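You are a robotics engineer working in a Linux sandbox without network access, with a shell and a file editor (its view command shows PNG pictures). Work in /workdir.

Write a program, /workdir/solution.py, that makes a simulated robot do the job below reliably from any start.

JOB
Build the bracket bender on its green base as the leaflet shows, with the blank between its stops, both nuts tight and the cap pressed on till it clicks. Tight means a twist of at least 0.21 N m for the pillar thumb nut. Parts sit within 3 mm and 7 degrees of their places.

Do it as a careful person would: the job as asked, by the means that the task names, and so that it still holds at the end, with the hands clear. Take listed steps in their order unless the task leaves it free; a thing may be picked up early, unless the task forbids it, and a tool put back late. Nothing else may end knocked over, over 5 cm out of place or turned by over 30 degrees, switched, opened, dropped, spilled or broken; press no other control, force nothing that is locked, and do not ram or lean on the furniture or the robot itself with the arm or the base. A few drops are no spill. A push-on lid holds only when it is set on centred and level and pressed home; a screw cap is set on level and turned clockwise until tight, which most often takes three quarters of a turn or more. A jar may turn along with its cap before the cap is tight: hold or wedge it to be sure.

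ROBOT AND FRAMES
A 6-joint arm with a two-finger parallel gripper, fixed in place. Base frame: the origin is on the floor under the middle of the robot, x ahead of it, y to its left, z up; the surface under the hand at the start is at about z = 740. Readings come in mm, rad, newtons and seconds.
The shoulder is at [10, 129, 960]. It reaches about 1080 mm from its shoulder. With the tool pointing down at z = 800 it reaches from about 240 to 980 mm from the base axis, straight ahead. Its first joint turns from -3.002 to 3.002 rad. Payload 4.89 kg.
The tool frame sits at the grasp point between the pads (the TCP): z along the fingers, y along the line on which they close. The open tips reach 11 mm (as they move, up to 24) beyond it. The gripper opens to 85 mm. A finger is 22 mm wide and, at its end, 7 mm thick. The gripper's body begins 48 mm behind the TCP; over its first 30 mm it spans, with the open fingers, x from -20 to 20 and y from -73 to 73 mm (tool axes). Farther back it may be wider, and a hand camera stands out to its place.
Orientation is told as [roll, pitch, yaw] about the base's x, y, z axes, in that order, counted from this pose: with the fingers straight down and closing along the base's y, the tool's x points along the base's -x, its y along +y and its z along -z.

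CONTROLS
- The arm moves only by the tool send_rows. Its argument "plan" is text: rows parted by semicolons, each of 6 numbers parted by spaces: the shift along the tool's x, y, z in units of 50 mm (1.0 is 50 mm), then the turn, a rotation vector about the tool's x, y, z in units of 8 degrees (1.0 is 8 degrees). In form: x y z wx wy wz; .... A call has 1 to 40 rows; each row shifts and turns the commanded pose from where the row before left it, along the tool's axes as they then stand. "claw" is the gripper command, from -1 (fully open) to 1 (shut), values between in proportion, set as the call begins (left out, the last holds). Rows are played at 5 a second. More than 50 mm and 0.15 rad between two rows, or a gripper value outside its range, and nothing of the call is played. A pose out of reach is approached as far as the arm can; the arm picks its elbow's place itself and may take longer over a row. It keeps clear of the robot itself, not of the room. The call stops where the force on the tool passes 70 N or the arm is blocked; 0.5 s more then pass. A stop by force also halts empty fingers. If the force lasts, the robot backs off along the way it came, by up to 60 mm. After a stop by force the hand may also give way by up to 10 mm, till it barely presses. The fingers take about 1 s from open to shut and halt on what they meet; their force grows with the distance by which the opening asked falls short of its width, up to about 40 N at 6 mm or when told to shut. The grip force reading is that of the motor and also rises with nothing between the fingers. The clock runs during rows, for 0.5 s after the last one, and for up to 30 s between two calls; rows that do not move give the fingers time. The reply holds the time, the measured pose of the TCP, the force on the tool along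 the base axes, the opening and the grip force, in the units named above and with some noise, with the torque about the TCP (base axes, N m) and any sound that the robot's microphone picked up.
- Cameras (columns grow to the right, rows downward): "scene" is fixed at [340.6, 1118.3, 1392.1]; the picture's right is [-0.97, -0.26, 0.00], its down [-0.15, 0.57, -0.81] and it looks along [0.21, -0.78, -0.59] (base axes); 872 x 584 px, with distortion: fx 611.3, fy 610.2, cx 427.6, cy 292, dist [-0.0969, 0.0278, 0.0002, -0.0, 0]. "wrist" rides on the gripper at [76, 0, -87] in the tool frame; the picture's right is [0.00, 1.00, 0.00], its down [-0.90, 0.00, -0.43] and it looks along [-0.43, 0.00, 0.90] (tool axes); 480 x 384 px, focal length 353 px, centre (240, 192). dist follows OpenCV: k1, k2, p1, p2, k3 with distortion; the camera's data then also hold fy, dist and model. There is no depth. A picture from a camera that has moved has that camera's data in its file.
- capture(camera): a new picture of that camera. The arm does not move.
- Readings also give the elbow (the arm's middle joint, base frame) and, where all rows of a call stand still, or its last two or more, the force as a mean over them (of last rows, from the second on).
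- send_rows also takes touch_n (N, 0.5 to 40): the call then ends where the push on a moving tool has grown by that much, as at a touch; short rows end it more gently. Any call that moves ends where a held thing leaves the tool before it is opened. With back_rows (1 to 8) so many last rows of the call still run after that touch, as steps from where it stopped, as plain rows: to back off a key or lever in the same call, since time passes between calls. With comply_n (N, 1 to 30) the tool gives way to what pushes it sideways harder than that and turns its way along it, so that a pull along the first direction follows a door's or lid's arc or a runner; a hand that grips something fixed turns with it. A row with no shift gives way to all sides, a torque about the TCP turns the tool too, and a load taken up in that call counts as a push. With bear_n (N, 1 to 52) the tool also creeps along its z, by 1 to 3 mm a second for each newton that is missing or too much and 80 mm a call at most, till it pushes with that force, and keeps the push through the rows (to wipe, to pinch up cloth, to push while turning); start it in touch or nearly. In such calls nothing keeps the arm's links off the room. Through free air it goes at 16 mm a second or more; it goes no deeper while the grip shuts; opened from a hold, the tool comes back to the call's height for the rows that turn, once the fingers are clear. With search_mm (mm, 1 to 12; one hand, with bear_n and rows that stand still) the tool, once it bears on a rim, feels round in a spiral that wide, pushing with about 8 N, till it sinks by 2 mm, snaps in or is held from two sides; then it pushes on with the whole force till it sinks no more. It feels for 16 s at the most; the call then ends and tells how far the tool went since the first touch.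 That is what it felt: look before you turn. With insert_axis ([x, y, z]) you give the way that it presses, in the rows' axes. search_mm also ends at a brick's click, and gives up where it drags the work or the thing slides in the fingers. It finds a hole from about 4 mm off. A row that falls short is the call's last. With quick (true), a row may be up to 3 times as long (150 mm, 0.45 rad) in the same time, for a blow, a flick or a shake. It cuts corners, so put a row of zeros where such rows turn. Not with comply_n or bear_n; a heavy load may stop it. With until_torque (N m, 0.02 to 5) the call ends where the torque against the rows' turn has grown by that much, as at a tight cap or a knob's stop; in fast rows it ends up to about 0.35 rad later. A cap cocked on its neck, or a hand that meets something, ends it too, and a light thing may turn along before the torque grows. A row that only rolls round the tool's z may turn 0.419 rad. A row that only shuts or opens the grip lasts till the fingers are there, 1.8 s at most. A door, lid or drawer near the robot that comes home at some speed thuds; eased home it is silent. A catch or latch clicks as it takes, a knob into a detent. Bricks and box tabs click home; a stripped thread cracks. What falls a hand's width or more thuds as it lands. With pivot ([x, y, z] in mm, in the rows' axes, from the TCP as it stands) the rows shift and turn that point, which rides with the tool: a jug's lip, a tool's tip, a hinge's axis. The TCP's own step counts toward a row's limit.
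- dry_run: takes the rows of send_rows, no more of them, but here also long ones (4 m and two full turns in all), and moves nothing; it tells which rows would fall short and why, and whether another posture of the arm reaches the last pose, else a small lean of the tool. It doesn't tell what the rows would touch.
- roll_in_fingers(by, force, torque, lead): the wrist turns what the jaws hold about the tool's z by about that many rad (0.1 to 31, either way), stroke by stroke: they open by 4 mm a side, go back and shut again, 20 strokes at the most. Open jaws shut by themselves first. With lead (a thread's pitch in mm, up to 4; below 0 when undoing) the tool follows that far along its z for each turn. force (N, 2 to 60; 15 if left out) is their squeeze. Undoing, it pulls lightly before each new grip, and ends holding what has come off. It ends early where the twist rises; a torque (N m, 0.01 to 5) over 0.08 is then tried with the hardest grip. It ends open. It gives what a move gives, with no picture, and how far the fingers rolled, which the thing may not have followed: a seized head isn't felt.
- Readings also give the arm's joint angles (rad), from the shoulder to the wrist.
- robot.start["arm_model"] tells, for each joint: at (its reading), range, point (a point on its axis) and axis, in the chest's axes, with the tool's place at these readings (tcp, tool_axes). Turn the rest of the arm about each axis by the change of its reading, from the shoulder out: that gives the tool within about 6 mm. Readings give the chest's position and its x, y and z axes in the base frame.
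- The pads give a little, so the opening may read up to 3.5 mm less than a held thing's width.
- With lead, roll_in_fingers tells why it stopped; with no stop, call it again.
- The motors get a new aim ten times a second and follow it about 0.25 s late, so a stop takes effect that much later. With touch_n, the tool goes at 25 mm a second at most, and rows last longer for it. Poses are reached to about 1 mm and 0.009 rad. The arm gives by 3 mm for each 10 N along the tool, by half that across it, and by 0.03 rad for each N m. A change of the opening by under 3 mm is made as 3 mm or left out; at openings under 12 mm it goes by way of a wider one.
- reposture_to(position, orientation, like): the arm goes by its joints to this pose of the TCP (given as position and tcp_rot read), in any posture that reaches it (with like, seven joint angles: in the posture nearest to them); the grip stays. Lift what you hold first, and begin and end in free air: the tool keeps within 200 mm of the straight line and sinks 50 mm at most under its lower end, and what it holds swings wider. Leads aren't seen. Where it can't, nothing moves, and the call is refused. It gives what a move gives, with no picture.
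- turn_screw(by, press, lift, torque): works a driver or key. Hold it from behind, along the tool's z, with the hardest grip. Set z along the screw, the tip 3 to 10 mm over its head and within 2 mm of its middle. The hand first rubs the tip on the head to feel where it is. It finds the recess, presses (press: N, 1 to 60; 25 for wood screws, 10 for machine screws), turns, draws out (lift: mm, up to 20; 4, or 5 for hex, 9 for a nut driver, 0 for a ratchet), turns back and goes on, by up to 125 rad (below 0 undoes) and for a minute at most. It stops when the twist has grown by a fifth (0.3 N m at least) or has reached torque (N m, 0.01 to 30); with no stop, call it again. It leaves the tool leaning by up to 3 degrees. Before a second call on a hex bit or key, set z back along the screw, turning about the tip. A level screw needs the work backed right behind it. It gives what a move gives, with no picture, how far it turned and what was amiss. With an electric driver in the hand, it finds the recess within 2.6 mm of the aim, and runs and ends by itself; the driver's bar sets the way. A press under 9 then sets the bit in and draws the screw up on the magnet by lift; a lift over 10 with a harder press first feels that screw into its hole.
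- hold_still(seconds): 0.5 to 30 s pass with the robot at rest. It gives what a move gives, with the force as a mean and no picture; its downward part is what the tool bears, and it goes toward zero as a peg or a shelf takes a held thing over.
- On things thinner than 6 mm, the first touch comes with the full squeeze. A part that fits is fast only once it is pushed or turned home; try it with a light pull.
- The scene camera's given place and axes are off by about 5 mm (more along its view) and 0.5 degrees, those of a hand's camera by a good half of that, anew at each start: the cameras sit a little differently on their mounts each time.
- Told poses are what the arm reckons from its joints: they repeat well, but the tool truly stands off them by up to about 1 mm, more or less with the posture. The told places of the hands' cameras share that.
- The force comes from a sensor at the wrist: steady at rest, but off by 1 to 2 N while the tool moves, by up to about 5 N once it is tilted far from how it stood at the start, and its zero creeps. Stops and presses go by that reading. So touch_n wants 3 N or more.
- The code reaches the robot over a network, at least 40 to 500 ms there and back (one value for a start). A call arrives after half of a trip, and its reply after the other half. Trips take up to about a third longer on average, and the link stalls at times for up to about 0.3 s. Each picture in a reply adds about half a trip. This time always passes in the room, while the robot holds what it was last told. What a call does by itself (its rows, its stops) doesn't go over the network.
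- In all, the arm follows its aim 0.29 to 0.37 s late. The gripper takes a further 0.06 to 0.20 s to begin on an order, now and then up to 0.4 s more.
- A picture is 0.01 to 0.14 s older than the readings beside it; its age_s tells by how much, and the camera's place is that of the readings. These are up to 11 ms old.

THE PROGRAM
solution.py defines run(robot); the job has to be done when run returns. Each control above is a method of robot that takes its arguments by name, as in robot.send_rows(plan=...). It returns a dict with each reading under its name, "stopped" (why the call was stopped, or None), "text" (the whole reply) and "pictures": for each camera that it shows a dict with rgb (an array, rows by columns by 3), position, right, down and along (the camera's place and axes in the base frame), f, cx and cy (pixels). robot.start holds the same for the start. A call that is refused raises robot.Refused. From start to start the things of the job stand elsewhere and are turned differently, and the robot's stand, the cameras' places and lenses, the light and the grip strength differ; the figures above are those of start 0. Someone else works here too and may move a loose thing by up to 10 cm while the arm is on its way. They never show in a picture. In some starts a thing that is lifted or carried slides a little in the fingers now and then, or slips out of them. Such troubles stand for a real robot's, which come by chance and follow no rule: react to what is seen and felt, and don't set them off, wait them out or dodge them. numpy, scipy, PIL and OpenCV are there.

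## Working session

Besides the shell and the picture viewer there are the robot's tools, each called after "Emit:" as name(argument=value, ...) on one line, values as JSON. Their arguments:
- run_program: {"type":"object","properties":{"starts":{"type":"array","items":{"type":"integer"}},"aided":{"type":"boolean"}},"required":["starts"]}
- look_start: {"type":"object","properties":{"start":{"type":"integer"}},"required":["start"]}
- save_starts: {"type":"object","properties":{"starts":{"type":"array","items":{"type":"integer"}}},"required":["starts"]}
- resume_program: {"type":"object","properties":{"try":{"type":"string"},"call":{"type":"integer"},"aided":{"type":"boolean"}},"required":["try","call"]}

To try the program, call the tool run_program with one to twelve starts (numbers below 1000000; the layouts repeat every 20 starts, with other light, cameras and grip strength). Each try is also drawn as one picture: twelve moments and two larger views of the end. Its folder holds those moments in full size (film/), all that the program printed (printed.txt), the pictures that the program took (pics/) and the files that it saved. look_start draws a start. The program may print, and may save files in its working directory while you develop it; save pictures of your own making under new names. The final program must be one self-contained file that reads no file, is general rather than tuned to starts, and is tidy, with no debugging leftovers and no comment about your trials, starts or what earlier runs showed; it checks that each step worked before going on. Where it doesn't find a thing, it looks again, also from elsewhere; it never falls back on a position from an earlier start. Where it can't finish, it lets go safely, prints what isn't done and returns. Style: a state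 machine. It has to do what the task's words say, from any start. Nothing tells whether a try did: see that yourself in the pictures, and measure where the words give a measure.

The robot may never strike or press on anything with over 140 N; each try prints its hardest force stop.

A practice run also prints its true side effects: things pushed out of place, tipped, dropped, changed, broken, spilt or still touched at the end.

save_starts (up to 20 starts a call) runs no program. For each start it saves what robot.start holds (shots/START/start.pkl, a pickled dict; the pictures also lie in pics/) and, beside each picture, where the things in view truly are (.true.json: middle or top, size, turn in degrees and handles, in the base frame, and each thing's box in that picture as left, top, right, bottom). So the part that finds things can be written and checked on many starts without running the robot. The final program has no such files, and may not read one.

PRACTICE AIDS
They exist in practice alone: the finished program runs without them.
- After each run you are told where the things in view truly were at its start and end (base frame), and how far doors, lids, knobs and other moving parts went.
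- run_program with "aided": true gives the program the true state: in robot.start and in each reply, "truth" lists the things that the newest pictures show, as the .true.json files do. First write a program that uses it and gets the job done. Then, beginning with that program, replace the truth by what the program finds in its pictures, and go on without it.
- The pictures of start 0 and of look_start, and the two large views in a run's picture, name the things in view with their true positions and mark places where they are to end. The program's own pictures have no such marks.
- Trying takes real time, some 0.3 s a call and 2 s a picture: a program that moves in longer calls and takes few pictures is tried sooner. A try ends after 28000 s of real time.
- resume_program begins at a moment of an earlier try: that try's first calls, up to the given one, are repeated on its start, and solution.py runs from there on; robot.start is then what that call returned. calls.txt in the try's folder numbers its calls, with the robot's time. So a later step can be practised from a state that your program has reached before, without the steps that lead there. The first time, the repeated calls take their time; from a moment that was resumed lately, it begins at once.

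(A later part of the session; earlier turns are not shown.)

```bash
cd /workdir; cat src/80_build.py | head -270
```

```text
# ---------------------------------------------------------------- the job

TIGHT, TWIST, PITCH = 0.21, 0.3, 1.25  # the thumb nuts: the least twist, the one aimed at, and their thread
TRIES = 14  # the troubles and detours that one step may take
DISTURBS = {DIE: DOWEL, BLANK: STOP, SEAT: BLANK, SPRING: BLANK, BUSH: PLATE}  # what a mishap with a part may move
PLAY = {PLATE: 1.9, BLANK: 2.5}  # how far the parts that nothing centres may lie off their places
STAND = {NUT: 11, CAP: 8.5}  # how high over their places these come to rest by themselves


def clicked(sounds):
    return "click" in sounds or "snap" in sounds


class Builder:
    """The state machine. Each state does one thing, checks it and returns the next state."""

    def __init__(self, robot):
        self.robot, self.arm = robot, Arm(robot)
        self.bench = Bench(self.arm)
        self.planner = Planner(self.bench)
        self.todo, self.troubles, self.hunts, self.redone = list(STEPS), 0, 0, 0
        self.part = self.grip = self.load = self.slant = self.landing = None
        self.ready, self.studied, self.taken, self.suspect = False, {}, False, None

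    @property
    def step(self):
        return self.todo[0]

    def run(self, state):
        while state:
            log("%s t=%.0f cpu=%.0f call=%d" % (state.__name__.upper(), self.arm.reply["time_s"], time.process_time(), LOG["calls"]), *([self.step.kind.name, self.step.x] if self.todo else []))  # dev
            snapshot(self, state)  # dev
            try:
                state = state()
            except (Trouble, self.robot.Refused) as trouble:
                print(f"{state.__name__}: {trouble}"[:110])
                log("TROUBLE", trouble)  # dev
                self.troubles += 1
                after = {self.set_aside: self.withdraw, self.withdraw: None}
                state = after.get(state, self.recover if self.troubles < TRIES else self.give_up)
            except Exception as e:  # dev
                log(traceback.format_exc())  # dev
                print("CRASH", repr(e)[:80])  # dev
                return  # dev

    # Getting to know the bench

    def find_base(self):
        bench = self.bench
        if self.troubles:
            self.arm.go(turn(z=0.4 * (-1) ** self.troubles) @ hand_down(420, 0, TABLE_Z + 420))
        views = [bench.picture("scene"), bench.picture()]
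        seeds = patches(BASE, views, (500, 150), 750, 1)
        bench.boards = patches(DIE_BOARD, views, seeds[0].middle, 520, 2) if seeds else []
        if len(bench.boards) < 2:
            raise Trouble("the base and the two boards are not in sight")
        bench.base = seeds[0]
        view = bench.look(bench.base.pose[:3, 3], 440)
        for seed in patches(BASE, [view], bench.base.middle, 250, 1):
            bench.base = fit(slide(seed, [view], (16, 16, 0, 0, 0, 0.08)), [view], slack=(20, 20, 5, 0.02, 0.02, 0.5))
        if support(bench.base, [view]) < 0.4:
            raise Trouble("the green patch is not the base")
        return self.find_boards

    def find_boards(self):
        kinds = [DIE_BOARD, PUNCH_BOARD]
        for board in self.bench.boards:
            if not self.bench.seek_board(board, kinds):
                raise Trouble("a patch of wood is not one of the boards")
            kinds.remove(board.kind)
        return self.find_leaflet

    def find_leaflet(self):
        bench, back = self.bench, self.bench.backward()
        ahead = np.array([np.cos(back), np.sin(back), 0])
        bench.leaflet = next(laid(LEAFLET, LEAFLET.rests[0], bench.table + 2, [0]))
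        upright = bench.leaflet.pose
        bench.leaflet.pose = shift(*bench.base.middle[:2] + 220 * ahead[:2]) @ turn(z=back) @ upright
        view = bench.look(bench.leaflet.middle, 480, back, 0.25 * np.cross(ahead, UP)[:2])
        view.explain(bench.things(bench.leaflet), [])
        choices = [LEAFLET.at(turn(z=back + yaw) @ upright) for yaw in spread(-0.3, 0.3, 0.03)]
        for seed in itertools.islice(Relief([view], bench.leaflet.middle, 400, 3.5).peaks(choices), 1):
            leaflet = fit(slide(seed, [view], (10, 10, 0, 0, 0, 0.04)), [view])
            log("  leaflet", ps(leaflet), support(leaflet, [view]), apart(leaflet.pose, bench.leaflet.pose))  # dev
            if support(leaflet, [view]) > 0.3 and apart(leaflet.pose, bench.leaflet.pose) < 120:
                bench.leaflet = leaflet
        return self.adjust_camera

    def adjust_camera(self):
        bench, back = self.bench, self.bench.backward()
        ahead, left = turn(z=back)[:2, :2].T
        views = [bench.look(bench.base.pose[:3, 3], distance, back + yaw, swing) for distance, yaw, swing in (
            (240, 0, (0, 0)), (240, 1.4, (0, 0)), (240, -1.4, (0, 0)), (240, 0, 0.4 * ahead), (240, 0, -0.4 * ahead),
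            (240, 0, 0.35 * left), (340, 0, (0, 0)))]
        found = calibrate(views, bench.base)
        offset = found and pads_offset(views)
        if offset is None:
            raise Trouble("the base and the fingers are not clear in the pictures")
        bench.correction, bench.base = found
        self.arm.offset, self.arm.aim = self.arm.offset @ offset, self.arm.aim @ offset
        bench.table = bench.base.pose[2, 3] + BASE.shape.low[2]
        log("  base", ps(bench.base), bench.table)  # dev
        return self.find_parts

    def find_parts(self):
        for board in self.bench.boards:
            self.bench.scan(board.middle, [home[0] for home in HOMES[board.kind]])
        self.ready, self.troubles = True, 0
        return self.choose

    def hunt(self):
        """Looks for parts whose places are not known: where one was last, then all over the bench."""
        bench = self.bench
        home = next(board for board in bench.boards if any(entry[0] is self.step.kind for entry in HOMES[board.kind]))
        front = bench.base.middle - 220 * turn(z=bench.backward())[:3, 0]
        places = [home.middle, bench.base.middle, front, *(board.middle for board in bench.boards if board is not home)]
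        places = ([] if self.part is None else [self.part.middle]) + places
        rounds, number = divmod(self.hunts, len(places))
        if rounds > 1:
            return self.give_up
        self.hunts += 1
        doubtful = bench.scan(places[number], [step.kind for step in self.todo], twist=0.8 * rounds)
        if all(part.kind is not self.step.kind for part in bench.loose):
            bench.venture([guess for guess in doubtful if guess[0].kind is self.step.kind])
        return self.choose

    # One part

    def choose(self):
        """Picks the part for the next step, and a grip on it."""
        if not self.todo or self.troubles >= TRIES:
            return self.give_up if self.todo else self.finish
        parts = [part for part in self.bench.loose if part.kind is self.step.kind]
        if not parts or self.hunts < 2 and len(parts) < sum(step.kind is self.step.kind for step in self.todo):
            return self.hunt
        if self.suspect and not any(self.bench.base.near(part.middle, 5) for part in self.bench.loose):
            return self.audit
        for self.part in sorted(parts, key=lambda part: (round(lean(part.pose)), apart(part.pose, self.bench.base.pose))):
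            if self.part not in self.studied and (self.troubles or lean(self.part.pose) > 0.02):
                return self.study
            plan = self.planner.plan(self.part, self.step)
            if plan:
                self.grip, self.load, self.slant = plan
                return self.aim
        self.bench.loose.remove(self.part)
        raise Trouble(f"there is no room to grip the {self.part.kind.name}")

    def study(self):
        """Takes a close look at a part that may lie or lean."""
        bench, part = self.bench, self.part
        views, others = bench.look_round(part.middle), bench.things(part)
        guesses = [settle(guess, views, others) for guess in (part, *bench.rivals(part))]
        for g, s in guesses: log("   rival", ps(g), s)  # dev
        best, _ = max(guesses, key=lambda guess: guess[1] - 0.2 * (not bench.may_rest(guess[0], part)))
        seen = polish(best, views, others)
        self.studied[part] = verdict(seen, views, others)
        log("  study", ps(seen), self.studied[part])  # dev
        [keep("study", v, others + [seen]) for v in views]  # dev
        if self.studied[part] < 0.3:
            bench.loose.remove(part)
            raise Trouble(f"the {part.kind.name} is not where it was")
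        part.pose = seen.pose
        return self.choose

    def aim(self):
        """Looks at the part from just over its grip, and moves the grip to where the part really is."""
        bench, part, grip = self.bench, self.part, self.grip
        bench.travel(grip.tool @ shift(z=-60), width=min(85, grip.opening + 30))
        view, others = bench.picture(), bench.things(part)
        seen = fit(part, [view], others, slack=(5, 5, 0.05, 0.001, 0.001, 0.2), reaches=(6, 4, 2.5, 1.5, 1.2))
        score = verdict(seen, [view], others)
        log("  aim", ps(seen), score, dp(part.pose, seen.pose))  # dev
        keep("aim", view, others + [seen])  # dev
        if score < min(0.35, 0.65 * self.studied.get(part, 1)):
            bench.loose.remove(part)
            raise Trouble(f"the {part.kind.name} is not where it was")
        change = seen.pose @ inverse(part.pose)
        self.grip, part.pose = grip._replace(tool=change @ grip.tool), seen.pose
        return self.take

    def take(self):
        arm, bench, part, (tool, width, opening, _) = self.arm, self.bench, self.part, self.grip
        arm.go(tool @ shift(z=-min(55, 8 + 2 * part.shape.size)), width=opening)
        bench.loose.remove(part)
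        growth = tip_reach(width) - tip_reach(opening)
        scant = part.hull[:, 2].max() - carry(tool, [0, 0, tip_reach(width)])[2] < 2
        if arm.creep(tool @ shift(z=(growth + 3) * scant), 6, 2.5, tool[:3, 2]):
            log("  floor", dp(tool, arm.pose))  # dev
            if (inverse(tool) @ arm.pose)[2, 3] < -2.5:
                raise Trouble(f"the fingers met something beside the {part.kind.name}")
            arm.play([arm.aim @ shift(z=-growth - 3.4), arm.aim @ shift(z=-growth - 0.4)])
        elif scant:
            arm.play([tool])
        log("  at", dp(tool, arm.pose), arm.width)  # dev
        x, _, z = (inverse(arm.pose) @ tool)[:3, 3]
        arm.set_width(0)
        log("  shut", arm.width, arm.reply["grip_force"], arm.reply["ft_force"])  # dev
        if not self.well_gripped():
            raise Trouble(f"the fingers did not shut on the {part.kind.name}")
        bench.load, self.taken = self.load.at(shift(x, 0, z) @ self.load.pose), True
        if arm.creep(shift(z=21) @ arm.aim, 25, 3):
            raise Trouble(f"the {part.kind.name} does not come up")
        log("  lifted", arm.width, arm.reply["ft_force"], arm.reply["ft_torque"])  # dev
        return self.bring if self.slant is None else self.park

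    def holding(self):
        return self.bench.load is not None and self.arm.width > 1

    def well_gripped(self):
        squash = 8 if self.step.kind in (SPRING, CAP) else 4
        return -squash < self.arm.width - self.grip.width < 1.5

    def see_load(self, view):
        """Checks in a picture that the part is in the hand, and how it has sunk or swung there; returns the swing."""
        bench, held, axes = self.bench, self.bench.carried(), view.tool[:3, :3]
        if not self.holding():
            raise Trouble(f"the {held.kind.name} has left the fingers")
        large, lower = held.shape.size > LARGE, held.at(shift(z=-5) @ held.pose)
        sunk = slide(lower, [view], (0, 0, 6, 0, 0, 0))
        swung = slide(lower, [view], (0, 0, 6, 0, 0.15 if large else 0.35, 0), axes=axes)
        tried = [(fit(guess, [view], slack=(x, 0.1, z, 0.002, swing, 0.002), reaches=(3, 2, 1.5, 1.2), axes=axes), doubt)
                 for guess, x, z, swing, doubt in ((held, 0.3, 0.02, 0.002, 0), (sunk, 0.05, 2, 0.002, 0.08),
                                                   (swung, 0.5 if large else 0.05, 2, 0.1, 0.16))]
        best = max(tried, key=lambda pair: support(pair[0], [view]) - pair[1] / (4 if large else 1))[0]
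        for t, _ in tried: log("  load", "*" if t is best else " ", support(t, [view]), (t.middle - held.middle) @ axes, np.degrees(rotvec(inverse(view.tool) @ t.pose @ inverse(held.pose) @ view.tool)), self.arm.width)  # dev
        keep("load", view, bench.things() + [held])  # dev
        bench.load = held.at(inverse(view.tool) @ best.pose)
        return np.linalg.norm(rotvec(best.pose @ inverse(held.pose)))

    def see_base(self, views, part):
        """Fits the base with all that is built on it, then the part that guides the present one, to close pictures."""
        bench = self.bench
        stack, others = bench.stack(part), bench.things(bench.base, *bench.built) + [part]
        slack = (0.7, 0.7, 0.05, 0.0003, 0.0003, 0.004)
        near, far = (fit(guess, views, others, slack, (2.5, 2, 1.5, 1.2))
                     for guess in (stack, slide(stack, views, (8, 8, 0, 0, 0, 0.05), others)))
        score, seen = max((support(near, views, others), near), (support(far, views, others) - 0.15, far),
                          key=lambda pair: pair[0])
        log("  stack", support(near, views, others), dp(stack.pose, near.pose), "far", support(far, views, others), dp(stack.pose, far.pose))  # dev
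        if score < 0.4:
            raise Trouble("the base is not where it was")
        bench.move_base(seen.pose)
        for guide in (thing for thing in bench.built if thing.kind is self.step.on and thing is not part):
            others = bench.things(guide) + [part]
            seen = fit(guide, views, others, slack)
            log("  guide", guide.kind.name, support(seen, views, others), dp(guide.pose, seen.pose))  # dev
            if support(seen, views, others) > 0.12:
                guide.pose = seen.pose

    def put_down(self):
        """Sets the part down on free table, at the planned lean or else as it can be done, and lets go of it."""
        arm, bench, width = self.arm, self.bench, max(self.arm.width, self.grip.width)
        for looked in (False, True):
            ways = [(slant, 3) for slant in (self.slant or 0.0, *bench.load.kind.rests)]
            ways.append((lean(DOWN @ bench.load.pose), 30))
            landing = next(filter(None, (self.planner.parking(bench.load, width, *way) for way in ways)), None)
            if landing is None:
                raise Trouble("there is no free table")
            (tool, short), rest = landing, bench.load.at(landing[0] @ bench.load.pose)
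            above = shift(z=short + 20) @ tool
            bench.travel(above) if arm.miss(above) > 40 else arm.go(above)
            if not looked:
                self.see_load(bench.picture())
        touched = arm.creep(shift(z=short - 5) @ tool, 3, 0.8)
        log("  parked", touched, ps(rest), short, (arm.pose - tool)[:3, 3], arm.reply["ft_force"])  # dev
        arm.set_width(min(85, width + 14))
        self.part, bench.load, self.taken = rest, None, False
        bench.loose.append(rest)
        arm.go(arm.aim @ shift(z=-50), exact=False)
```

```bash
cd /workdir; sed -n 271,508p src/80_build.py
```

```text
    def park(self):
        """Puts the part where it can be gripped better."""
        self.put_down()
        self.troubles += 1
        return self.choose

    def bring(self):
        """Takes the part over its place and looks at both."""
        bench, step = self.bench, self.step
        landing = self.planner.fitting(bench.load, self.grip.width, step)
        if landing is None:
            return self.park
        tool, short = landing
        bench.travel(shift(z=step.entry - step.z + 15) @ tool)
        view = bench.picture()
        if self.see_load(view) > 0.08 or not self.well_gripped():
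            return self.park
        self.see_base([view], bench.carried())
        place = min(self.planner.places(step), key=lambda pose: abs(pose - tool @ bench.load.pose)[:3, :3].sum())
        landing = self.planner.landing(bench.load, self.grip.width, [place], self.planner.spare(step))
        if landing is None:
            raise Trouble(f"the {step.kind.name} has slid too far in the fingers")
        self.part, self.landing = bench.load.at(place), landing
        return self.insert

    def insert(self):
        """Lowers the part into its place, and feels for the way where it sticks."""
        arm, kind, (tool, short) = self.arm, self.step.kind, self.landing
        depth, rest = self.step.entry - self.step.z, STAND.get(kind, short + 2.5)
        arm.heard = ""
        arm.go(shift(z=depth + 13) @ tool)
        touched = arm.creep(shift(z=depth + 3) @ tool, 6, 2.5)
        log("  start", touched, dp(arm.aim, arm.pose))  # dev
        if not touched:
            arm.aim = arm.pose
            touched = arm.creep(shift(z=short or -2.5) @ tool, 8)
        log("  bottom", touched, (arm.pose - tool)[:3, 3], short, arm.reply["ft_force"])  # dev
        if touched and self.holding() and (arm.pose - tool)[2, 3] > (depth - 3 if kind in PLAY else rest):
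            arm.bear(11, search_mm=4)
            log("  SEARCH", (arm.pose - tool)[:3, 3])  # dev
        highest = depth - 3 if kind in (SEAT, SPRING, WASHER) else min(depth - 3, rest + 3.5)
        if not self.holding() or (arm.pose - tool)[2, 3] > highest:
            raise Trouble(f"the {kind.name} does not go in")
        if kind is NUT and not touched:
            raise Trouble("the nut has missed its thread")
        return self.screw if kind is NUT else self.release

    def screw(self):
        """Runs the nut down till the twist rises, or for a little more than the length of its thread."""
        self.bench.load = None
        for _ in range(3):
            stopped = self.arm.call("roll_in_fingers", by=20, force=15, torque=TWIST, lead=PITCH)
            log("  roll", self.arm.pose[:3, 3], self.arm.width, self.arm.reply["fingers rolled"], stopped, self.arm.reply["ft_torque"])  # dev
            if stopped and "twist" not in stopped:
                raise Trouble("the nut does not run down")
            if stopped:
                break
        return self.try_nut

    def try_nut(self):
        """Measures the twist that the nut holds against a slow turn; a weak grip is allowed a smaller margin."""
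        arm, proof = self.arm, TIGHT + (0.04 if self.troubles < 2 else 0.015)
        arm.set_width(0)
        log("  before", arm.reply["ft_torque"], arm.reply["grip_force"], arm.width); start = arm.aim  # dev
        stopped = arm.play([arm.aim @ turn(z=0.012 * k) for k in range(1, 41)], until_torque=proof)
        log("  try", stopped, arm.width, arm.reply["ft_torque"], dp(start, arm.pose))  # dev
        arm.set_width(self.grip.width + 10)
        if not stopped or "torque" not in stopped:
            raise Trouble("the nut is not tight yet")
        arm.go(shift(z=45) @ arm.aim, exact=False)
        return self.check

    def press(self):
        """Pushes the cap home with the shut finger tips."""
        arm = self.arm
        top = carry(self.planner.places(self.step)[0], [0, 0, CAP.height + tip_reach(0)])
        top = hand_down(*top, heading(arm.aim @ DOWN))
        arm.go(shift(z=25) @ top, width=0)
        touched = arm.creep(shift(z=-3) @ top, 6)
        log("  cap top", touched, (arm.pose - top)[:3, 3])  # dev
        for force in (15, 25, 35):
            if touched and not clicked(arm.heard):
                arm.bear(force, 2)
                log("  cap pressed", force, arm.heard, (arm.pose - top)[:3, 3])  # dev
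        arm.go(shift(z=30) @ top, exact=False)
        if not clicked(arm.heard):
            raise Trouble("the cap did not click")
        return self.check

    def release(self):
        self.arm.set_width(self.grip.width + 7)
        self.bench.load = None
        self.arm.go(self.arm.aim @ shift(z=-45), exact=False)
        return self.press if self.step.kind is CAP else self.check

    def judge(self, step, views):
        """A step's part as the pictures show it, in its place or stuck near it, and whether it is in its place."""
        others, kind = self.bench.things(), step.kind
        place = kind.at(self.planner.places(step)[0])
        play = 1.0 if kind in PLAY else 0.3

        def fitted(guess, rise, tilt):
            guess = fit(guess, views, others, slack=(play, play, rise, tilt, tilt, 0.02))
            return verdict(guess, views, others), guess

        low, level = fitted(place, 0.3, 0.002)
        if kind in PLAY:
            score, slid = fitted(slide(place, views, (5, 5, 0, 0, 0, 0.05), others), 0.3, 0.002)
            low, level = (score, slid) if score > low + 0.08 else (low, level)
        above = slide(place.at(shift(z=22) @ place.pose), views, (0, 0, 22, 0, 0, 0), others)
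        high, raised = max((fitted(guess, 3, 0.05) for guess in (level, above)), key=lambda pair: pair[0])
        off = np.linalg.norm((level.hull - place.hull)[:, :2], axis=1).max()
        log("  check", kind.name, low, dp(place.pose, level.pose), "off", off, "raised", high, dp(place.pose, raised.pose), (raised.hull - place.hull)[:, 2].max())  # dev
        [keep("check", v, others + [level]) for v in views]  # dev
        if high > max(0.4, low + 0.06) and (raised.hull - place.hull)[:, 2].max() > 3.8:
            return raised, False
        if low < 0.35:
            return None, False
        return level.at(shift(z=(place.middle - level.middle)[2]) @ level.pose), off < PLAY.get(kind, np.inf)

    def check(self):
        """Looks whether the part sits in its place, and from two sides if the first picture leaves a doubt."""
        arm, bench = self.arm, self.bench
        tool, width = shift(z=15) @ arm.aim, min(85, self.grip.width + 40)
        arm.go(tool, width=width if bench.room(tool, width) > 3 else None)
        views = [bench.picture()]
        self.see_base(views, self.part)
        part, seated = self.judge(self.step, views)
        if not seated:
            views = bench.look_round(self.part.middle)
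            self.see_base(views, self.part)
            part, seated = self.judge(self.step, views)
        if not seated:
            raise Trouble(f"the {self.step.kind.name} is not in its place")
        return self.tick_off(part)

    def tick_off(self, part):
        self.bench.built.insert(STEPS.index(self.todo.pop(0)), part)
        self.part, self.taken, self.troubles, self.hunts = None, False, 0, 0
        self.suspect = BLANK if self.suspect is BLANK else None
        return self.choose

    # Trouble and the end

    def recover(self):
        """Gets the hand clear after a step that did not work; a part that it still holds gets another try."""
        arm, bench = self.arm, self.bench
        self.studied = {}
        if not self.ready:
            return self.find_base
        if self.taken and self.redone < 4:
            self.suspect = DISTURBS.get(self.step.kind)
        if self.holding() and not arm.creep(shift(z=self.clearance()) @ arm.aim, 20, 4) and self.holding():
            if self.slant is None and self.troubles % 2 and bench.load.shape.size < LARGE:
                bench.seek_base()
                return self.bring
            self.put_down()
            return self.review
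        if bench.load is not None:
            self.part, bench.load = bench.carried(), None
        self.clear_hand()
        self.hunts = 0
        return self.review if self.taken else self.choose

    def clearance(self):
        """How far the hand has to rise for a part in it to come off the pillars."""
        return max(5, self.bench.base.hull[:, 2].max() + 10 - self.bench.carried().hull[:, 2].min())

    def clear_hand(self):
        arm = self.arm
        if arm.width > 1 and arm.reply["grip_force"] > 5:
            arm.set_width(min(85, arm.width + 7))
        arm.go(arm.aim @ shift(z=-np.clip(self.bench.table + 200 - arm.aim[2, 3], 5, 45)), exact=False)

    def review(self):
        """Looks whether the base has been moved, and whether a part that was let go is in its place after all."""
        bench, step = self.bench, self.step
        bench.seek_base()
        part, seated = self.judge(step, bench.look_round(step.kind.at(self.planner.places(step)[0]).middle))
        if part is not None and step.kind in (NUT, CAP) and (inverse(bench.base.pose) @ part.pose)[2, 3] < step.z + 10:
            self.part = part
            return self.press if step.kind is CAP else self.regrip
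        if seated:
            return self.tick_off(part)
        if part is not None:
            bench.loose.append(part)
        self.taken = False
        return self.choose

    def audit(self):
        """Looks whether the parts that a mishap may have moved are in their places; else their steps are done again."""
        bench, kind, self.suspect = self.bench, self.suspect, None
        for step, part in list(zip((step for step in STEPS if step not in self.todo), bench.built)):
            if step.kind is kind:
                views, number = bench.look_round(part.middle), bench.built.index(part)
                self.see_base(views, part)
                bench.built.remove(part)
                seen, seated = self.judge(step, views)
                if seated:
                    bench.built.insert(number, seen)
                else:
                    print(f"audit: the {kind.name} is no longer in its place")
                    self.redone += 1
                    self.todo = sorted([step, *self.todo], key=STEPS.index)
                    bench.loose += [seen] if seen else []
        return self.choose

    def regrip(self):
        """Sets the open fingers round a nut that is on its thread."""
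        for self.grip, _ in self.planner.grips(self.part, side_grips(self.part, 0))[:1]:
            self.bench.travel(shift(z=35) @ self.grip.tool, width=self.grip.opening)
            if not self.arm.creep(self.grip.tool, 6, 2.5):
                return self.screw
        raise Trouble("the fingers do not get round the nut")

    def give_up(self):
        print("Not done:", ", ".join(step.kind.name for step in self.todo))
        return self.set_aside if self.holding() else self.withdraw

    def set_aside(self):
        self.arm.creep(shift(z=self.clearance()) @ self.arm.aim, 20, 4)
        self.put_down()
        return self.withdraw

    def withdraw(self):
        self.clear_hand()

    def finish(self):
        self.arm.go(shift(z=80) @ self.arm.aim, exact=False)
        print("The bender is built: both nuts are tight and the cap has clicked.")


def run(robot):
    resumed = restore(robot)  # dev
    if resumed: return resumed[0].run(resumed[1])  # dev
    builder = Builder(robot)
    builder.run(builder.find_base)
```

```bash
cd /workdir; cat src/00_head.py src/50_arm.py src/90_harness.py
```

```text
"""Builds the bracket bender as its leaflet shows.

Units are mm, rad and N. A pose is a 4 x 4 matrix in the robot's base frame.
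Things are found by laying the edges of their drawings over the pictures.
"""
import collections
import copy
import functools
import itertools

import cv2
import numpy as np
from scipy.optimize import least_squares
from scipy.spatial.transform import Rotation

cv2.setNumThreads(1)

# ---------------------------------------------------------------- geometry

UP = np.array([0.0, 0.0, 1.0])
DOWN = np.diag([-1.0, 1.0, -1.0, 1.0])
inverse = np.linalg.inv


def shift(x=0.0, y=0.0, z=0.0):
    pose = np.eye(4)
    pose[:3, 3] = x, y, z
    return pose


def turn(x=0.0, y=0.0, z=0.0):
    """The pose of a turn by this rotation vector."""
    pose = np.eye(4)
    pose[:3, :3] = cv2.Rodrigues(np.array([x, y, z], float))[0]
    return pose


def carry(pose, points):
    return np.asarray(points) @ pose[:3, :3].T + pose[:3, 3]


def rotvec(pose):
    return Rotation.from_matrix(pose[:3, :3]).as_rotvec()


def unit(v):
    return v / (np.linalg.norm(v, axis=-1, keepdims=True) + 1e-12)


def wrap(angle, period=2 * np.pi):
    return (angle + period / 2) % period - period / 2


def heading(pose, axis=0):
    return np.arctan2(pose[1, axis], pose[0, axis])


def lean(pose):
    """The angle between a pose's z axis and the vertical."""
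    return np.arccos(np.clip(pose[2, 2], -1, 1))


def apart(a, b):
    """The level distance between two poses."""
    return np.linalg.norm(a[:2, 3] - b[:2, 3])


def nudged(pose, step, about):
    """The pose after a shift and a turn about a point, both along the base axes."""
    return shift(*(about + step[:3])) @ turn(*step[3:]) @ shift(*-about) @ pose


def hand_down(x, y, z, yaw=0.0):
    return shift(x, y, z) @ turn(z=yaw) @ DOWN


# ---------------------------------------------------------------- the arm

GIVE = 0.33  # how far the arm gives for each newton
BODY = 290.0  # the radius round the shoulder that the hand keeps out of


class Trouble(Exception):
    """A step that did not work."""


class Arm:
    """Moves the tool from pose to pose, and knows which poses it can take."""

    def __init__(self, robot):
        self.robot, self.reply = robot, robot.start
        self.shoulder = np.add(robot.start["chest position"], robot.start["arm_model"]["point"][0])
        self.offset = np.eye(4)  # from the told tool frame to the one between the pads
        self.bias = np.zeros(3)  # from the told places of the tool to those that the hand camera tells
        self.aim = self.pose  # where the rows so far have sent the tool
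        self.heard = ""

    @property
    def pose(self):
        pose = shift(*self.reply["position"] + self.bias)
        pose[:3, :3] = Rotation.from_euler("xyz", self.reply["tcp_rot"]).as_matrix()
        return pose @ DOWN @ self.offset

    @property
    def width(self):
        return self.reply["width"]

    def anchor(self, eye):
        """Goes on from where the hand camera's told place puts the tool."""
        self.bias = self.bias + eye - carry(self.pose @ inverse(self.offset), EYE)
        self.aim = self.pose

    def posture(self, pose):
        """For a pose of the tool: the arm's bearing, its stretch, the wrist's roll and the wrist's corners."""
        wrist = carry(pose, [0, 0, -242])
        x, y, _ = wrist - self.shoulder
        bearing = np.arctan2(y, x) - np.arcsin(min(1, 134 / np.hypot(x, y)))
        side = np.array([-np.sin(bearing), np.cos(bearing), 0])
        forward = unit(np.cross(pose[:3, 2], side))
        corners = np.array([wrist, wrist - 100 * forward, wrist - 100 * forward - 134 * side])
        roll = np.arctan2(forward @ pose[:3, 1], -forward @ pose[:3, 0])
        return bearing, np.linalg.norm(corners[2] - self.shoulder), roll, corners

    def reaches(self, pose):
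        _, stretch, roll, corners = self.posture(pose)
        return 160 < stretch < 808 and abs(roll) < 2.85 and self.clears_body(corners[0], pose[:3, 3])

    def clears_body(self, *points):
        return all(np.hypot(*(point - self.shoulder)[:2]) > BODY for point in points)

    def between(self, start, goal):
        """The poses on the way to a goal; the hand rolls the way that the wrist's range allows."""
        ends = []
        for pose in (start, goal):
            swing = unit(np.cross(pose[:3, 2], UP)) * lean(pose @ DOWN)
            yaw, bearing = heading(turn(*-swing) @ pose @ DOWN), self.posture(pose)[0]
            ends.append(np.r_[pose[:3, 3], swing, bearing + wrap(yaw - bearing)])
        change = ends[1] - ends[0]
        angle = np.linalg.norm(change[3:6]) + abs(change[6])
        count = int(max(np.linalg.norm(change[:3]) / 40, angle / 0.14)) + 1
        return [shift(*q[:3]) @ turn(*q[3:6]) @ turn(z=q[6]) @ DOWN for q in np.linspace(*ends, count + 1)[1:]]

    def rows(self, poses):
        told = [pose @ inverse(self.offset) for pose in [self.aim, *poses]]
        steps = [inverse(a) @ b for a, b in zip(told, told[1:])]
        return ";".join(" ".join(f"{v:.5f}" for v in [*step[:3, 3] / 50, *rotvec(step) / np.radians(8)])
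                        for step in steps)

    def route(self, goals):
        poses = [self.aim]
        for goal in goals:
            poses += self.between(poses[-1], goal)
        return poses[1:]

    def can(self, *goals):
        """Whether a dry run takes the tool down to each of these poses in turn."""
        poses = self.route([shift(z=up) @ goal for goal in goals for up in (120, 0, 120)])
        reply = self.robot.dry_run(plan=self.rows(poses[::-(1 + len(poses) // 40)][::-1]))
        log("  dry", reply["text"][:150]) if "would fall short" in reply else 0  # dev
        return "would fall short" not in reply

    def call(self, control, **arguments):
        """Calls a control; tells why it stopped, or None."""
        self.reply = getattr(self.robot, control)(**arguments)
        self.aim = self.pose
        self.heard += self.reply.get("heard") or ""
        log("  HEARD", self.reply["heard"], self.reply["stopped"]) if self.reply.get("heard") else 0  # dev
        return self.reply["stopped"]

    def play(self, poses, **options):
        """Sends the rows that lead through these poses; tells why the arm stopped early, or None."""
        for first in range(0, len(poses), 40):
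            piece = poses[first:first + 40]
            if self.call("send_rows", plan=self.rows(piece), **options):
                break
            if self.miss(piece[-1]) < 12:
                self.aim = piece[-1]
        return self.reply["stopped"]

    def miss(self, pose):
        """How far the tool is from a pose, its turn counted at the hand's length."""
        error = inverse(self.pose) @ pose
        return max(np.linalg.norm(error[:3, 3]), 150 * np.linalg.norm(rotvec(error)))

    def go(self, *goals, width=None, exact=True):
        """Moves through free air. An exact move ends with a step long enough for the motors to take up its aim."""
        poses = self.route(goals) + ([shift(z=5) @ goals[-1] @ turn(z=0.04)] + [goals[-1]] * 4 if exact else [])
        stopped = self.play(poses, **({} if width is None else claw(width)))
        if stopped or self.miss(goals[-1]) > 7:
            self.aim = self.pose
            if not stopped or "blocked" in stopped:
                passed = poses[:np.argmin([self.miss(pose) for pose in poses])]
                self.play(self.route(passed[:-4:-1] or [self.aim]))
            raise Trouble(f"the arm did not arrive ({(stopped or 'out of reach').split(';')[0]})")

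    def creep(self, goal, force, step=1.2, way=UP):
        """Comes to a pose along an axis in short rows; tells whether a touch of this force ended the move."""
        length = way @ (self.aim - goal)[:3, 3]
        rests = np.linspace(length, 0, 1 + max(1, int(abs(length) / step)))[1:]
        touched = bool(self.play([shift(*rest * way) @ goal for rest in rests], touch_n=force))
        on_line = shift(*way * (way @ (self.pose - goal)[:3, 3])) @ goal
        if touched and "changed" in self.reply["stopped"] and self.miss(on_line) < 7:
            self.aim = on_line
        return touched

    def bear(self, force, seconds=1, **options):
        """Pushes straight down with this force, then eases off where the tool got to."""
        stopped = self.call("send_rows", plan=self.rows([self.aim] * 5 * seconds), bear_n=force,
                            insert_axis=list(-self.aim[2, :3]), **options)
        log("  bear", self.reply["ft_force"], {k: v for k, v in self.reply.items() if k in ("heard", "stopped", "the tool went since the first touch")})  # dev
        here = self.pose
        if not stopped:
            self.aim = shift(*-GIVE * np.array(self.reply["ft_force"])) @ here
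        self.play([here])

    def set_width(self, width):
        self.play([self.aim], **claw(width))


def claw(width):
    return {"claw": float(np.clip(1 - width / 42.5, -1, 1))}



# ---- practice harness: lets go of parts in transit to exercise the recovery
RNG, DROPPED = [], set()
CHANCE = {DOWEL: .5, DIE: .7, STOP: .5, BLANK: .3, SEAT: .15, SPRING: .5, PLATE: .8, BUSH: .5, PUNCH: .8, WASHER: .15, NUT: .5, CAP: .7}
SKIP = {DIE: (DIE, STOP, BLANK), SEAT: (SEAT, SPRING, PLATE, BUSH, PUNCH, CAP), SPRING: (SPRING, PLATE, BUSH, PUNCH, CAP), PLATE: (PLATE, BUSH, PUNCH, CAP), PUNCH: (PUNCH, CAP), WASHER: (WASHER, NUT)}
_bring, _give_up, _hunt, _audit = Builder.bring, Builder.give_up, Builder.hunt, Builder.audit
def bring(self):
    bench, arm, step = self.bench, self.arm, self.step
    if not RNG: RNG.append(np.random.default_rng(int(abs(bench.boards[0].pose).sum() * 1000)))
    rng = RNG[0]
    if step not in DROPPED:
        DROPPED.add(step)
        landing = self.planner.fitting(bench.load, self.grip.width, step)
        if landing and rng.uniform() < CHANCE[step.kind]:
            goal = shift(z=step.entry - step.z + 15) @ landing[0]
            poses = arm.route([*bench.stations(arm.aim, goal, arm.width), goal])
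            k = int(rng.integers(1, max(2, len(poses) - 2)))
            a = rng.uniform(0, 6.28); tilt = turn(*np.array([np.cos(a), np.sin(a), 0]) * rng.uniform(0, .1 if step.kind.shape.size > 45 else .35) * (rng.uniform() < .5))
            if min(bench.room(p @ tilt, 85) for p in poses[k - 1:k + 3]) < 9 or poses[k - 1][2, 3] < bench.table + 130: tilt = np.eye(4)
            rest = [p @ tilt for p in poses[k:min(k + 4, len(poses) - 1)]] or [poses[k - 1]]
            if not arm.play(arm.route(poses[:k - 1] + [poses[k - 1] @ tilt])):
                log("FORCED", step.kind.name, k, len(poses), arm.pose[:3, 3], np.degrees(rotvec(tilt)))
                arm.play(arm.route(rest), **claw(min(85, arm.width + 16))); arm.play([arm.aim] * 2, **claw(min(85, self.grip.width + 16))); arm.set_width(0)
            raise Trouble("test drop")
    return _bring(self)
def hunt(self):
    return self.give_up if self.hunts >= 7 else _hunt(self)
def audit(self):
    if len(self.bench.built) + len(self.todo) == len(STEPS): return _audit(self)
    self.suspect = None
    return self.choose
def give_up(self):
    if not self.todo or not self.ready: return _give_up(self)
    step = self.step
    log("SKIPPED", step.kind.name); print("SKIPPED", step.kind.name)
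    try:
        if self.holding(): self.set_aside()
        self.clear_hand()
    except Trouble: pass
    self.bench.load = None
    self.todo = [s for s in self.todo[1:] if s.kind not in SKIP.get(step.kind, ())]
    self.part, self.taken, self.troubles, self.hunts, self.suspect = None, False, 0, 0, None
    return self.choose
Builder.bring, Builder.give_up, Builder.hunt, Builder.audit = bring, give_up, hunt, audit
```

```bash
cd /workdir; cat src/60_bench.py
```

```text
# ---------------------------------------------------------------- the bench

WRIST_ROOM = np.array([80, 80, 98])  # round each of the wrist's corners


@functools.cache
def hand_points(width):
    """Points on the hand in the tool frame, and the room that each of them is to be given."""
    points = np.vstack([carry(pose, FINGER.hull) for pose in finger_poses(width)] + [PALM.hull])
    back = tip_reach(width) - points[:, 2]
    cell = np.select([back < 25, back < 70], [2.5, 6.0], 11.0)[:, None]
    kept = np.unique(np.c_[np.round(points / cell), cell], axis=0, return_index=True)[1]
    return points[kept], np.clip(0.06 * (back[kept] - 15), 0, 8)


class Bench:
    """What stands on the table, as far as the cameras have shown it, and how the hand gets about in it."""

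    def __init__(self, arm):
        self.arm, self.correction, self.table = arm, np.eye(4), TABLE_Z
        self.base, self.leaflet, self.boards, self.loose, self.built = None, None, [], [], []
        self.guessed = []  # the poses at which parts were accepted in doubt
        self.load = None  # the part in the hand, with its pose in the tool frame

    def things(self, *without):
        every = [self.base, self.leaflet, *self.boards, *self.loose, *self.built]
        return [thing for thing in every if thing is not None and thing not in without]

    def homes(self, *boards):
        """The parts where the boards offer them."""
        return [kind.at(board.pose @ shift(*home)) for board in boards or self.boards for kind, *home in HOMES[board.kind]]

    def stack(self, *without):
        """The base and all that is built on it, as one thing."""
        return Thing(Stack([self.base, *(part for part in self.built if part not in without)]), self.base.pose)

    def move_base(self, pose):
        change = pose @ inverse(self.base.pose)
        for thing in [self.base, *self.built]:
            thing.pose = change @ thing.pose

    def carried(self):
        """The part in the hand, where it is now."""
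        return self.load.at(self.arm.pose @ self.load.pose)

    def backward(self):
        """The level heading that leads from the robot's side of the base to the leaflet's."""
        x, y, _ = self.base.middle - self.arm.shoulder
        along = self.boards[0].middle - self.boards[1].middle
        return np.arctan2(y, x) + wrap(np.arctan2(along[0], -along[1]) - np.arctan2(y, x), np.pi)

    def allows(self, tool):
        """Whether the arm reaches this pose with its wrist clear of the things and of the room round them."""
        if not self.arm.reaches(tool):
            return False
        points, corners = self.landmarks(), self.arm.posture(tool)[3]
        outline = cv2.convexHull(np.float32(np.vstack([self.arm.shoulder, points])[:, :2]))
        return (all(cv2.pointPolygonTest(outline, (x, y), True) > -150 for x, y, _ in corners)
                and self.clears_wrist(tool))

    def clears_wrist(self, tool):
        corners = self.arm.posture(tool)[3]
        gaps = np.linalg.norm(self.landmarks()[:, None] - corners, axis=2).min(0)
        return (corners[:, 2].min() > self.table + 130 and (gaps > WRIST_ROOM).all()
                and (self.leaflet is None or self.leaflet.distance(corners).min() > 80))

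    def landmarks(self):
        """A few points on each thing."""
        return np.vstack([carry(thing.pose, thing.shape.points[::7]) for thing in self.things()])

    def room(self, tool, width, *without):
        """The least gap between the hand and the things, counted up to 10 mm."""
        points, wanted = hand_points(round(width))
        points = carry(tool, points)
        gap = min(10.0, (points[:, 2] - self.table - wanted).min())
        for thing in self.things(*without):
            if thing.near(tool[:3, 3], 230):
                local = carry(inverse(thing.pose), points)
                close = ((local > thing.shape.low - 25) & (local < thing.shape.high + 25)).all(1)
                if close.any():
                    gap = min(gap, (thing.shape.distance(local[close]) - wanted[close]).min()
                              - (6 if thing.kind is LEAFLET else 0))
        return gap

    def stations(self, start, goal, width):
        """The two poses over a start and a goal between which the hand and its load pass over everything."""
        hanging = 30 if self.load is None else 30 + self.load.shape.size
        for height in self.table + 18 + PILLAR_TOP + 15 + hanging * (1 if self.load is None else 0.9) + np.arange(0, 260, 40):
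            ends = [shift(z=max(0, height - pose[2, 3])) @ pose for pose in (start, goal)]
            if all(self.room(pose, width) > 4 and self.clears_wrist(pose) for pose in self.arm.between(*ends)):
                break
        return ends

    def travel(self, goal, width=None):
        """Takes the tool to a pose over the top of the things; the fingers take a new opening on the way."""
        start, end = self.stations(self.arm.aim, goal, max(self.arm.width, width or 0))
        if width is not None and start[2, 3] > self.arm.aim[2, 3] + 5:
            self.arm.go(start, exact=False)
        self.arm.go(start, end, goal, width=width)

    def picture(self, camera="wrist"):
        picture = self.arm.robot.capture(camera=camera)["pictures"][camera]
        if camera == "wrist":
            self.arm.anchor(picture["position"])
        return View(picture, self.arm.pose, self.arm.width, self.correction if camera == "wrist" else np.eye(4))

    def look(self, point, distance, yaw=None, swing=(0, 0)):
        """A picture of a point from about this far; the hand leans or turns more where it has to."""
        outward = unit(np.append((point - self.arm.shoulder)[:2], 0))
        yaws = ([] if yaw is None else [yaw]) + [np.arctan2(outward[1], outward[0])]
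        for further, extra, yaw in itertools.product((0, 40, 80, 140, 220), (0, 0.25, 0.5, 0.75, -0.3), yaws):
            tool = turn(*np.cross(outward, UP) * extra) @ turn(*swing) @ turn(z=yaw) @ DOWN
            tool = shift(*point - carry(tool, EYE + (distance + further) * GAZE)) @ tool
            if self.allows(tool) and self.room(tool, 85) > 9 and self.room(shift(z=-15) @ tool, 85) > 0:
                self.travel(tool, width=None if self.load else 85)
                break
        else: log("  no place to look from", point)  # dev
        return self.picture()

    def look_round(self, point):
        """Close pictures of a point from two sides."""
        return [self.look(point, 185, self.backward() + side) for side in (-0.9, 0.9)]

    def seek_base(self):
        """Finds the base again, with all that is built on it."""
        view = self.look(self.base.middle, 400, self.backward())
        view.screens += [self.carried()] if self.load else []
        stack = self.stack()
        turns = [stack.at(shift(*-stack.middle[:2]) @ nudged(stack.pose, np.r_[0, 0, 0, 0, 0, yaw], stack.middle))
                 for yaw in spread(-0.6, 0.6, 0.05)]
        seeds = [stack, *itertools.islice(Relief([view], stack.middle, 260, 2.0).peaks(turns), 3)]
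        best = max((fit(slide(seed, [view], (5, 5, 0, 0, 0, 0.04)), [view], slack=SLIDING) for seed in seeds),
                   key=lambda guess: support(guess, [view]))
        log("  seek base", support(best, [view]), dp(stack.pose, best.pose))  # dev
        keep("seek", view, self.things())  # dev
        if support(best, [view]) < 0.42:
            raise Trouble("the base is not in sight")
        self.move_base(best.pose)

    def seek_board(self, board, kinds):
        """Finds a board, of one of these kinds, near where it is thought to be; tells whether it did."""
        view = self.look(board.pose[:3, 3], 440)
        seeds = patches(DIE_BOARD, [view], board.middle, 260, 1)
        score, seen = best_board(seeds[0], view, kinds) if seeds else (0, None)
        log("  board", ps(seen) if seen else None, score)  # dev
        if score > 0.5:
            board.shape, board.pose, board.kind = seen.shape, seen.pose, seen.kind
        return score > 0.5

    def may_rest(self, part, *without):
        """Whether a part could be there: on something, and neither in nor under anything."""
        near = [thing for thing in self.things(*without) if thing.near(part.middle, part.shape.size + 20)]
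        under = part.hull - 3 * UP
        over = np.append(part.middle[:2], part.hull[:, 2].max()) + np.outer(np.arange(20), UP)
        _, along, before = carry(inverse(self.leaflet.pose), part.middle)
        return (self.arm.clears_body(part.middle) and (before > 0 or abs(along) > LEAFLET.shape.high[1] + 15)
                and part.sunk_in(near) < 0.12 and part.hull[:, 2].min() > self.table - 3
                and all(thing.distance(over).min() > 0 for thing in near if thing in self.loose)
                and (under[:, 2].min() < self.table or any(thing.distance(under).min() < 1 for thing in near)))

    def floors(self, centre, radius):
        """The heights of the level faces round a place on which a part may have come to rest."""
        tops = [self.table, self.table + BOARD_TOP] + [self.base.pose[2, 3]] * int(self.base.near(centre, radius))
        tops += [thing.pose[2, 3] + thing.kind.height for thing in self.things()
                 if thing.kind in (DIE, BLANK, PLATE) and thing.near(centre, radius)]
        return [top for k, top in enumerate(tops) if all(abs(top - other) > 2.5 for other in tops[:k])]

    def rivals(self, part):
        """The other ways in which a part might rest where it is seen."""
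        kind, middle = part.kind, part.middle
        for slant, floor in itertools.product(kind.rests, self.floors(middle, 40)):
            if 0.1 < slant < 3 or not kind.period:
                rolls = np.arange(6 if kind.period else 1) * np.pi / 6
                for thing, yaw in itertools.product(laid(kind, slant, floor, rolls), (0, np.pi)[:1 + (0.1 < slant < 3)]):
                    rival = thing.at(shift(*middle[:2]) @ turn(z=heading(part.pose, 2) + yaw) @ thing.pose)
                    if abs(rival.middle[2] - middle[2]) < 7 and self.may_rest(rival, part):
                        yield rival

    def accept(self, guesses, missing, views, least):
        """Takes the best of some (part, verdict) pairs for the missing kinds as loose parts."""
        for part, score in sorted(guesses, key=lambda guess: -guess[1]):
            wanted = least - (0.12 if part.shape.size > LARGE else 0)
            if (score > wanted and part.kind in missing and self.may_rest(part)
                    and verdict(part, views, self.things(), True) > wanted):
                if score < 0.7:
                    part = polish(part, [view for view in views if view.covers(part.middle, 0)], self.things())
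                log("  found", ps(part), score)  # dev
                self.loose.append(part)
                missing.remove(part.kind)
                for view in views:
                    view.explain([part], self.things())

    def search(self, missing, expected, views, centre, radius, least):
        """Looks in these pictures for parts of the missing kinds, first where they are expected, then all round.

        Parts with a verdict over the least become loose parts. Returns the doubtful guesses, the best first.
        """
        views = [view for view in views if view.covers(centre, radius)]
        for view in views:
            view.explain(self.things(), self.things())
        guesses = [settle(part, views, self.things(), True) for part in expected if part.kind in missing]
        self.accept(guesses, missing, views, least)
        floors = self.floors(centre, min(radius, 100))[:None if self.built or len(views) < 3 else 3]
        for step, rolls in ((1.0, 2), (1.7, 6)):
            relief = Relief(views, centre, radius, step)
            for kind, floor in itertools.product(dict.fromkeys(missing), floors):
                for slant in kind.rests if step == 1 or kind.shape.size > 15 else ():
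                    peaks = relief.peaks(resting(kind, slant, floor, step, rolls))
                    likely = (part for part in peaks if self.may_rest(part) and has_colour(part, views))
                    guesses += [settle(part, views, self.things(), True) for part in itertools.islice(likely, 3)]
            self.accept(guesses, missing, views, least)
        log("  doubtful", [(round(float(s), 2), ps(g)) for g, s in sorted(guesses, key=lambda p: -p[1]) if g.kind in missing and self.may_rest(g)][:4]) if missing else 0  # dev
        return [(part, score) for part, score in sorted(guesses, key=lambda guess: -guess[1])
                if score > 0.15 and verdict(part, views, self.things(), True) > (0.18 if part.shape.size > LARGE else 0.25)]

    def scan(self, centre, needed, twist=0.0):
        """Takes pictures round a place to find the needed parts; returns the guesses that a closer look left in doubt."""
        yaw = self.backward() + twist
        frame = shift(*centre[:2], self.table + 10) @ turn(z=yaw)
        views = [self.look(carry(frame, [x, y, 0]), 290, yaw)
                 for x, y in ((-130, -75), (-40, -75), (50, -75), (50, 75), (-40, 75), (-130, 75))]
        expected = []
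        for board in self.boards:
            if apart(board.pose, frame) < 150:
                level = board.at(shift(*board.pose[:2, 3], self.table) @ turn(z=heading(board.pose)))
                board.pose = fit(slide(level, views, (8, 8, 0, 0, 0, 0.03), self.loose), views, self.loose).pose
                log("  board", ps(board), support(board, views, self.loose))  # dev
                if support(board, views, self.loose) < 0.25 and self.seek_board(board, [board.kind]):
                    board.pose = fit(slide(board, views, (5, 5, 0, 0, 0, 0.02), self.loose), views, self.loose).pose
                expected += self.homes(board)
        for part in list(self.loose):
            if apart(part.pose, frame) < 150 and settle(part, views, self.things(part))[1] < 0.3:
                log("  gone", ps(part))  # dev
                self.loose.remove(part)
        [keep("scan", v, self.things()) for v in views]  # dev
        missing = list((collections.Counter(needed) - collections.Counter(p.kind for p in self.loose)).elements())
        visited, doubtful = [], []
        for part, _ in self.search(missing, expected, views, frame[:3, 3], 240, 0.56):
            if (part.kind in missing and len(visited) < 2 + 2 * len(missing) and self.may_rest(part)
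                    and all(apart(part.pose, pose) > 20 for pose in visited)):
                visited.append(part.pose)
                close = self.look_round(part.middle)
                log(" close look at", ps(part))  # dev
                [keep("close", v, self.things() + [part]) for v in close]  # dev
                doubtful += self.search(missing, [part], close, part.middle, 40 + part.shape.size, 0.5)
                if part.kind in missing and self.may_rest(part):
                    leaning = tumbled(part.kind, close, part.middle, self.things())
                    log("  tumbled", [(round(float(s), 2), ps(g)) for g, s in sorted(leaning, key=lambda p: -p[1]) if self.may_rest(g)][:3])  # dev
                    self.accept(leaning, missing, close, 0.54)
                    doubtful += [(guess, score - 0.1 * (guess.shape.size < LARGE)) for guess, score in leaning]
        return doubtful

    def venture(self, guesses):
        """Takes the best of some doubtful guesses as a loose part; one that was tried before counts less."""
        rated = [(part, score - 0.05 * sum(apart(part.pose, pose) < 35 for pose in self.guessed))
                 for part, score in guesses if self.may_rest(part)]
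        for part, score in sorted(rated, key=lambda guess: -guess[1])[:1]:
            if score > 0.3:
                log("  venture", ps(part), score)  # dev
                self.loose.append(part)
                self.guessed.append(part.pose)
```

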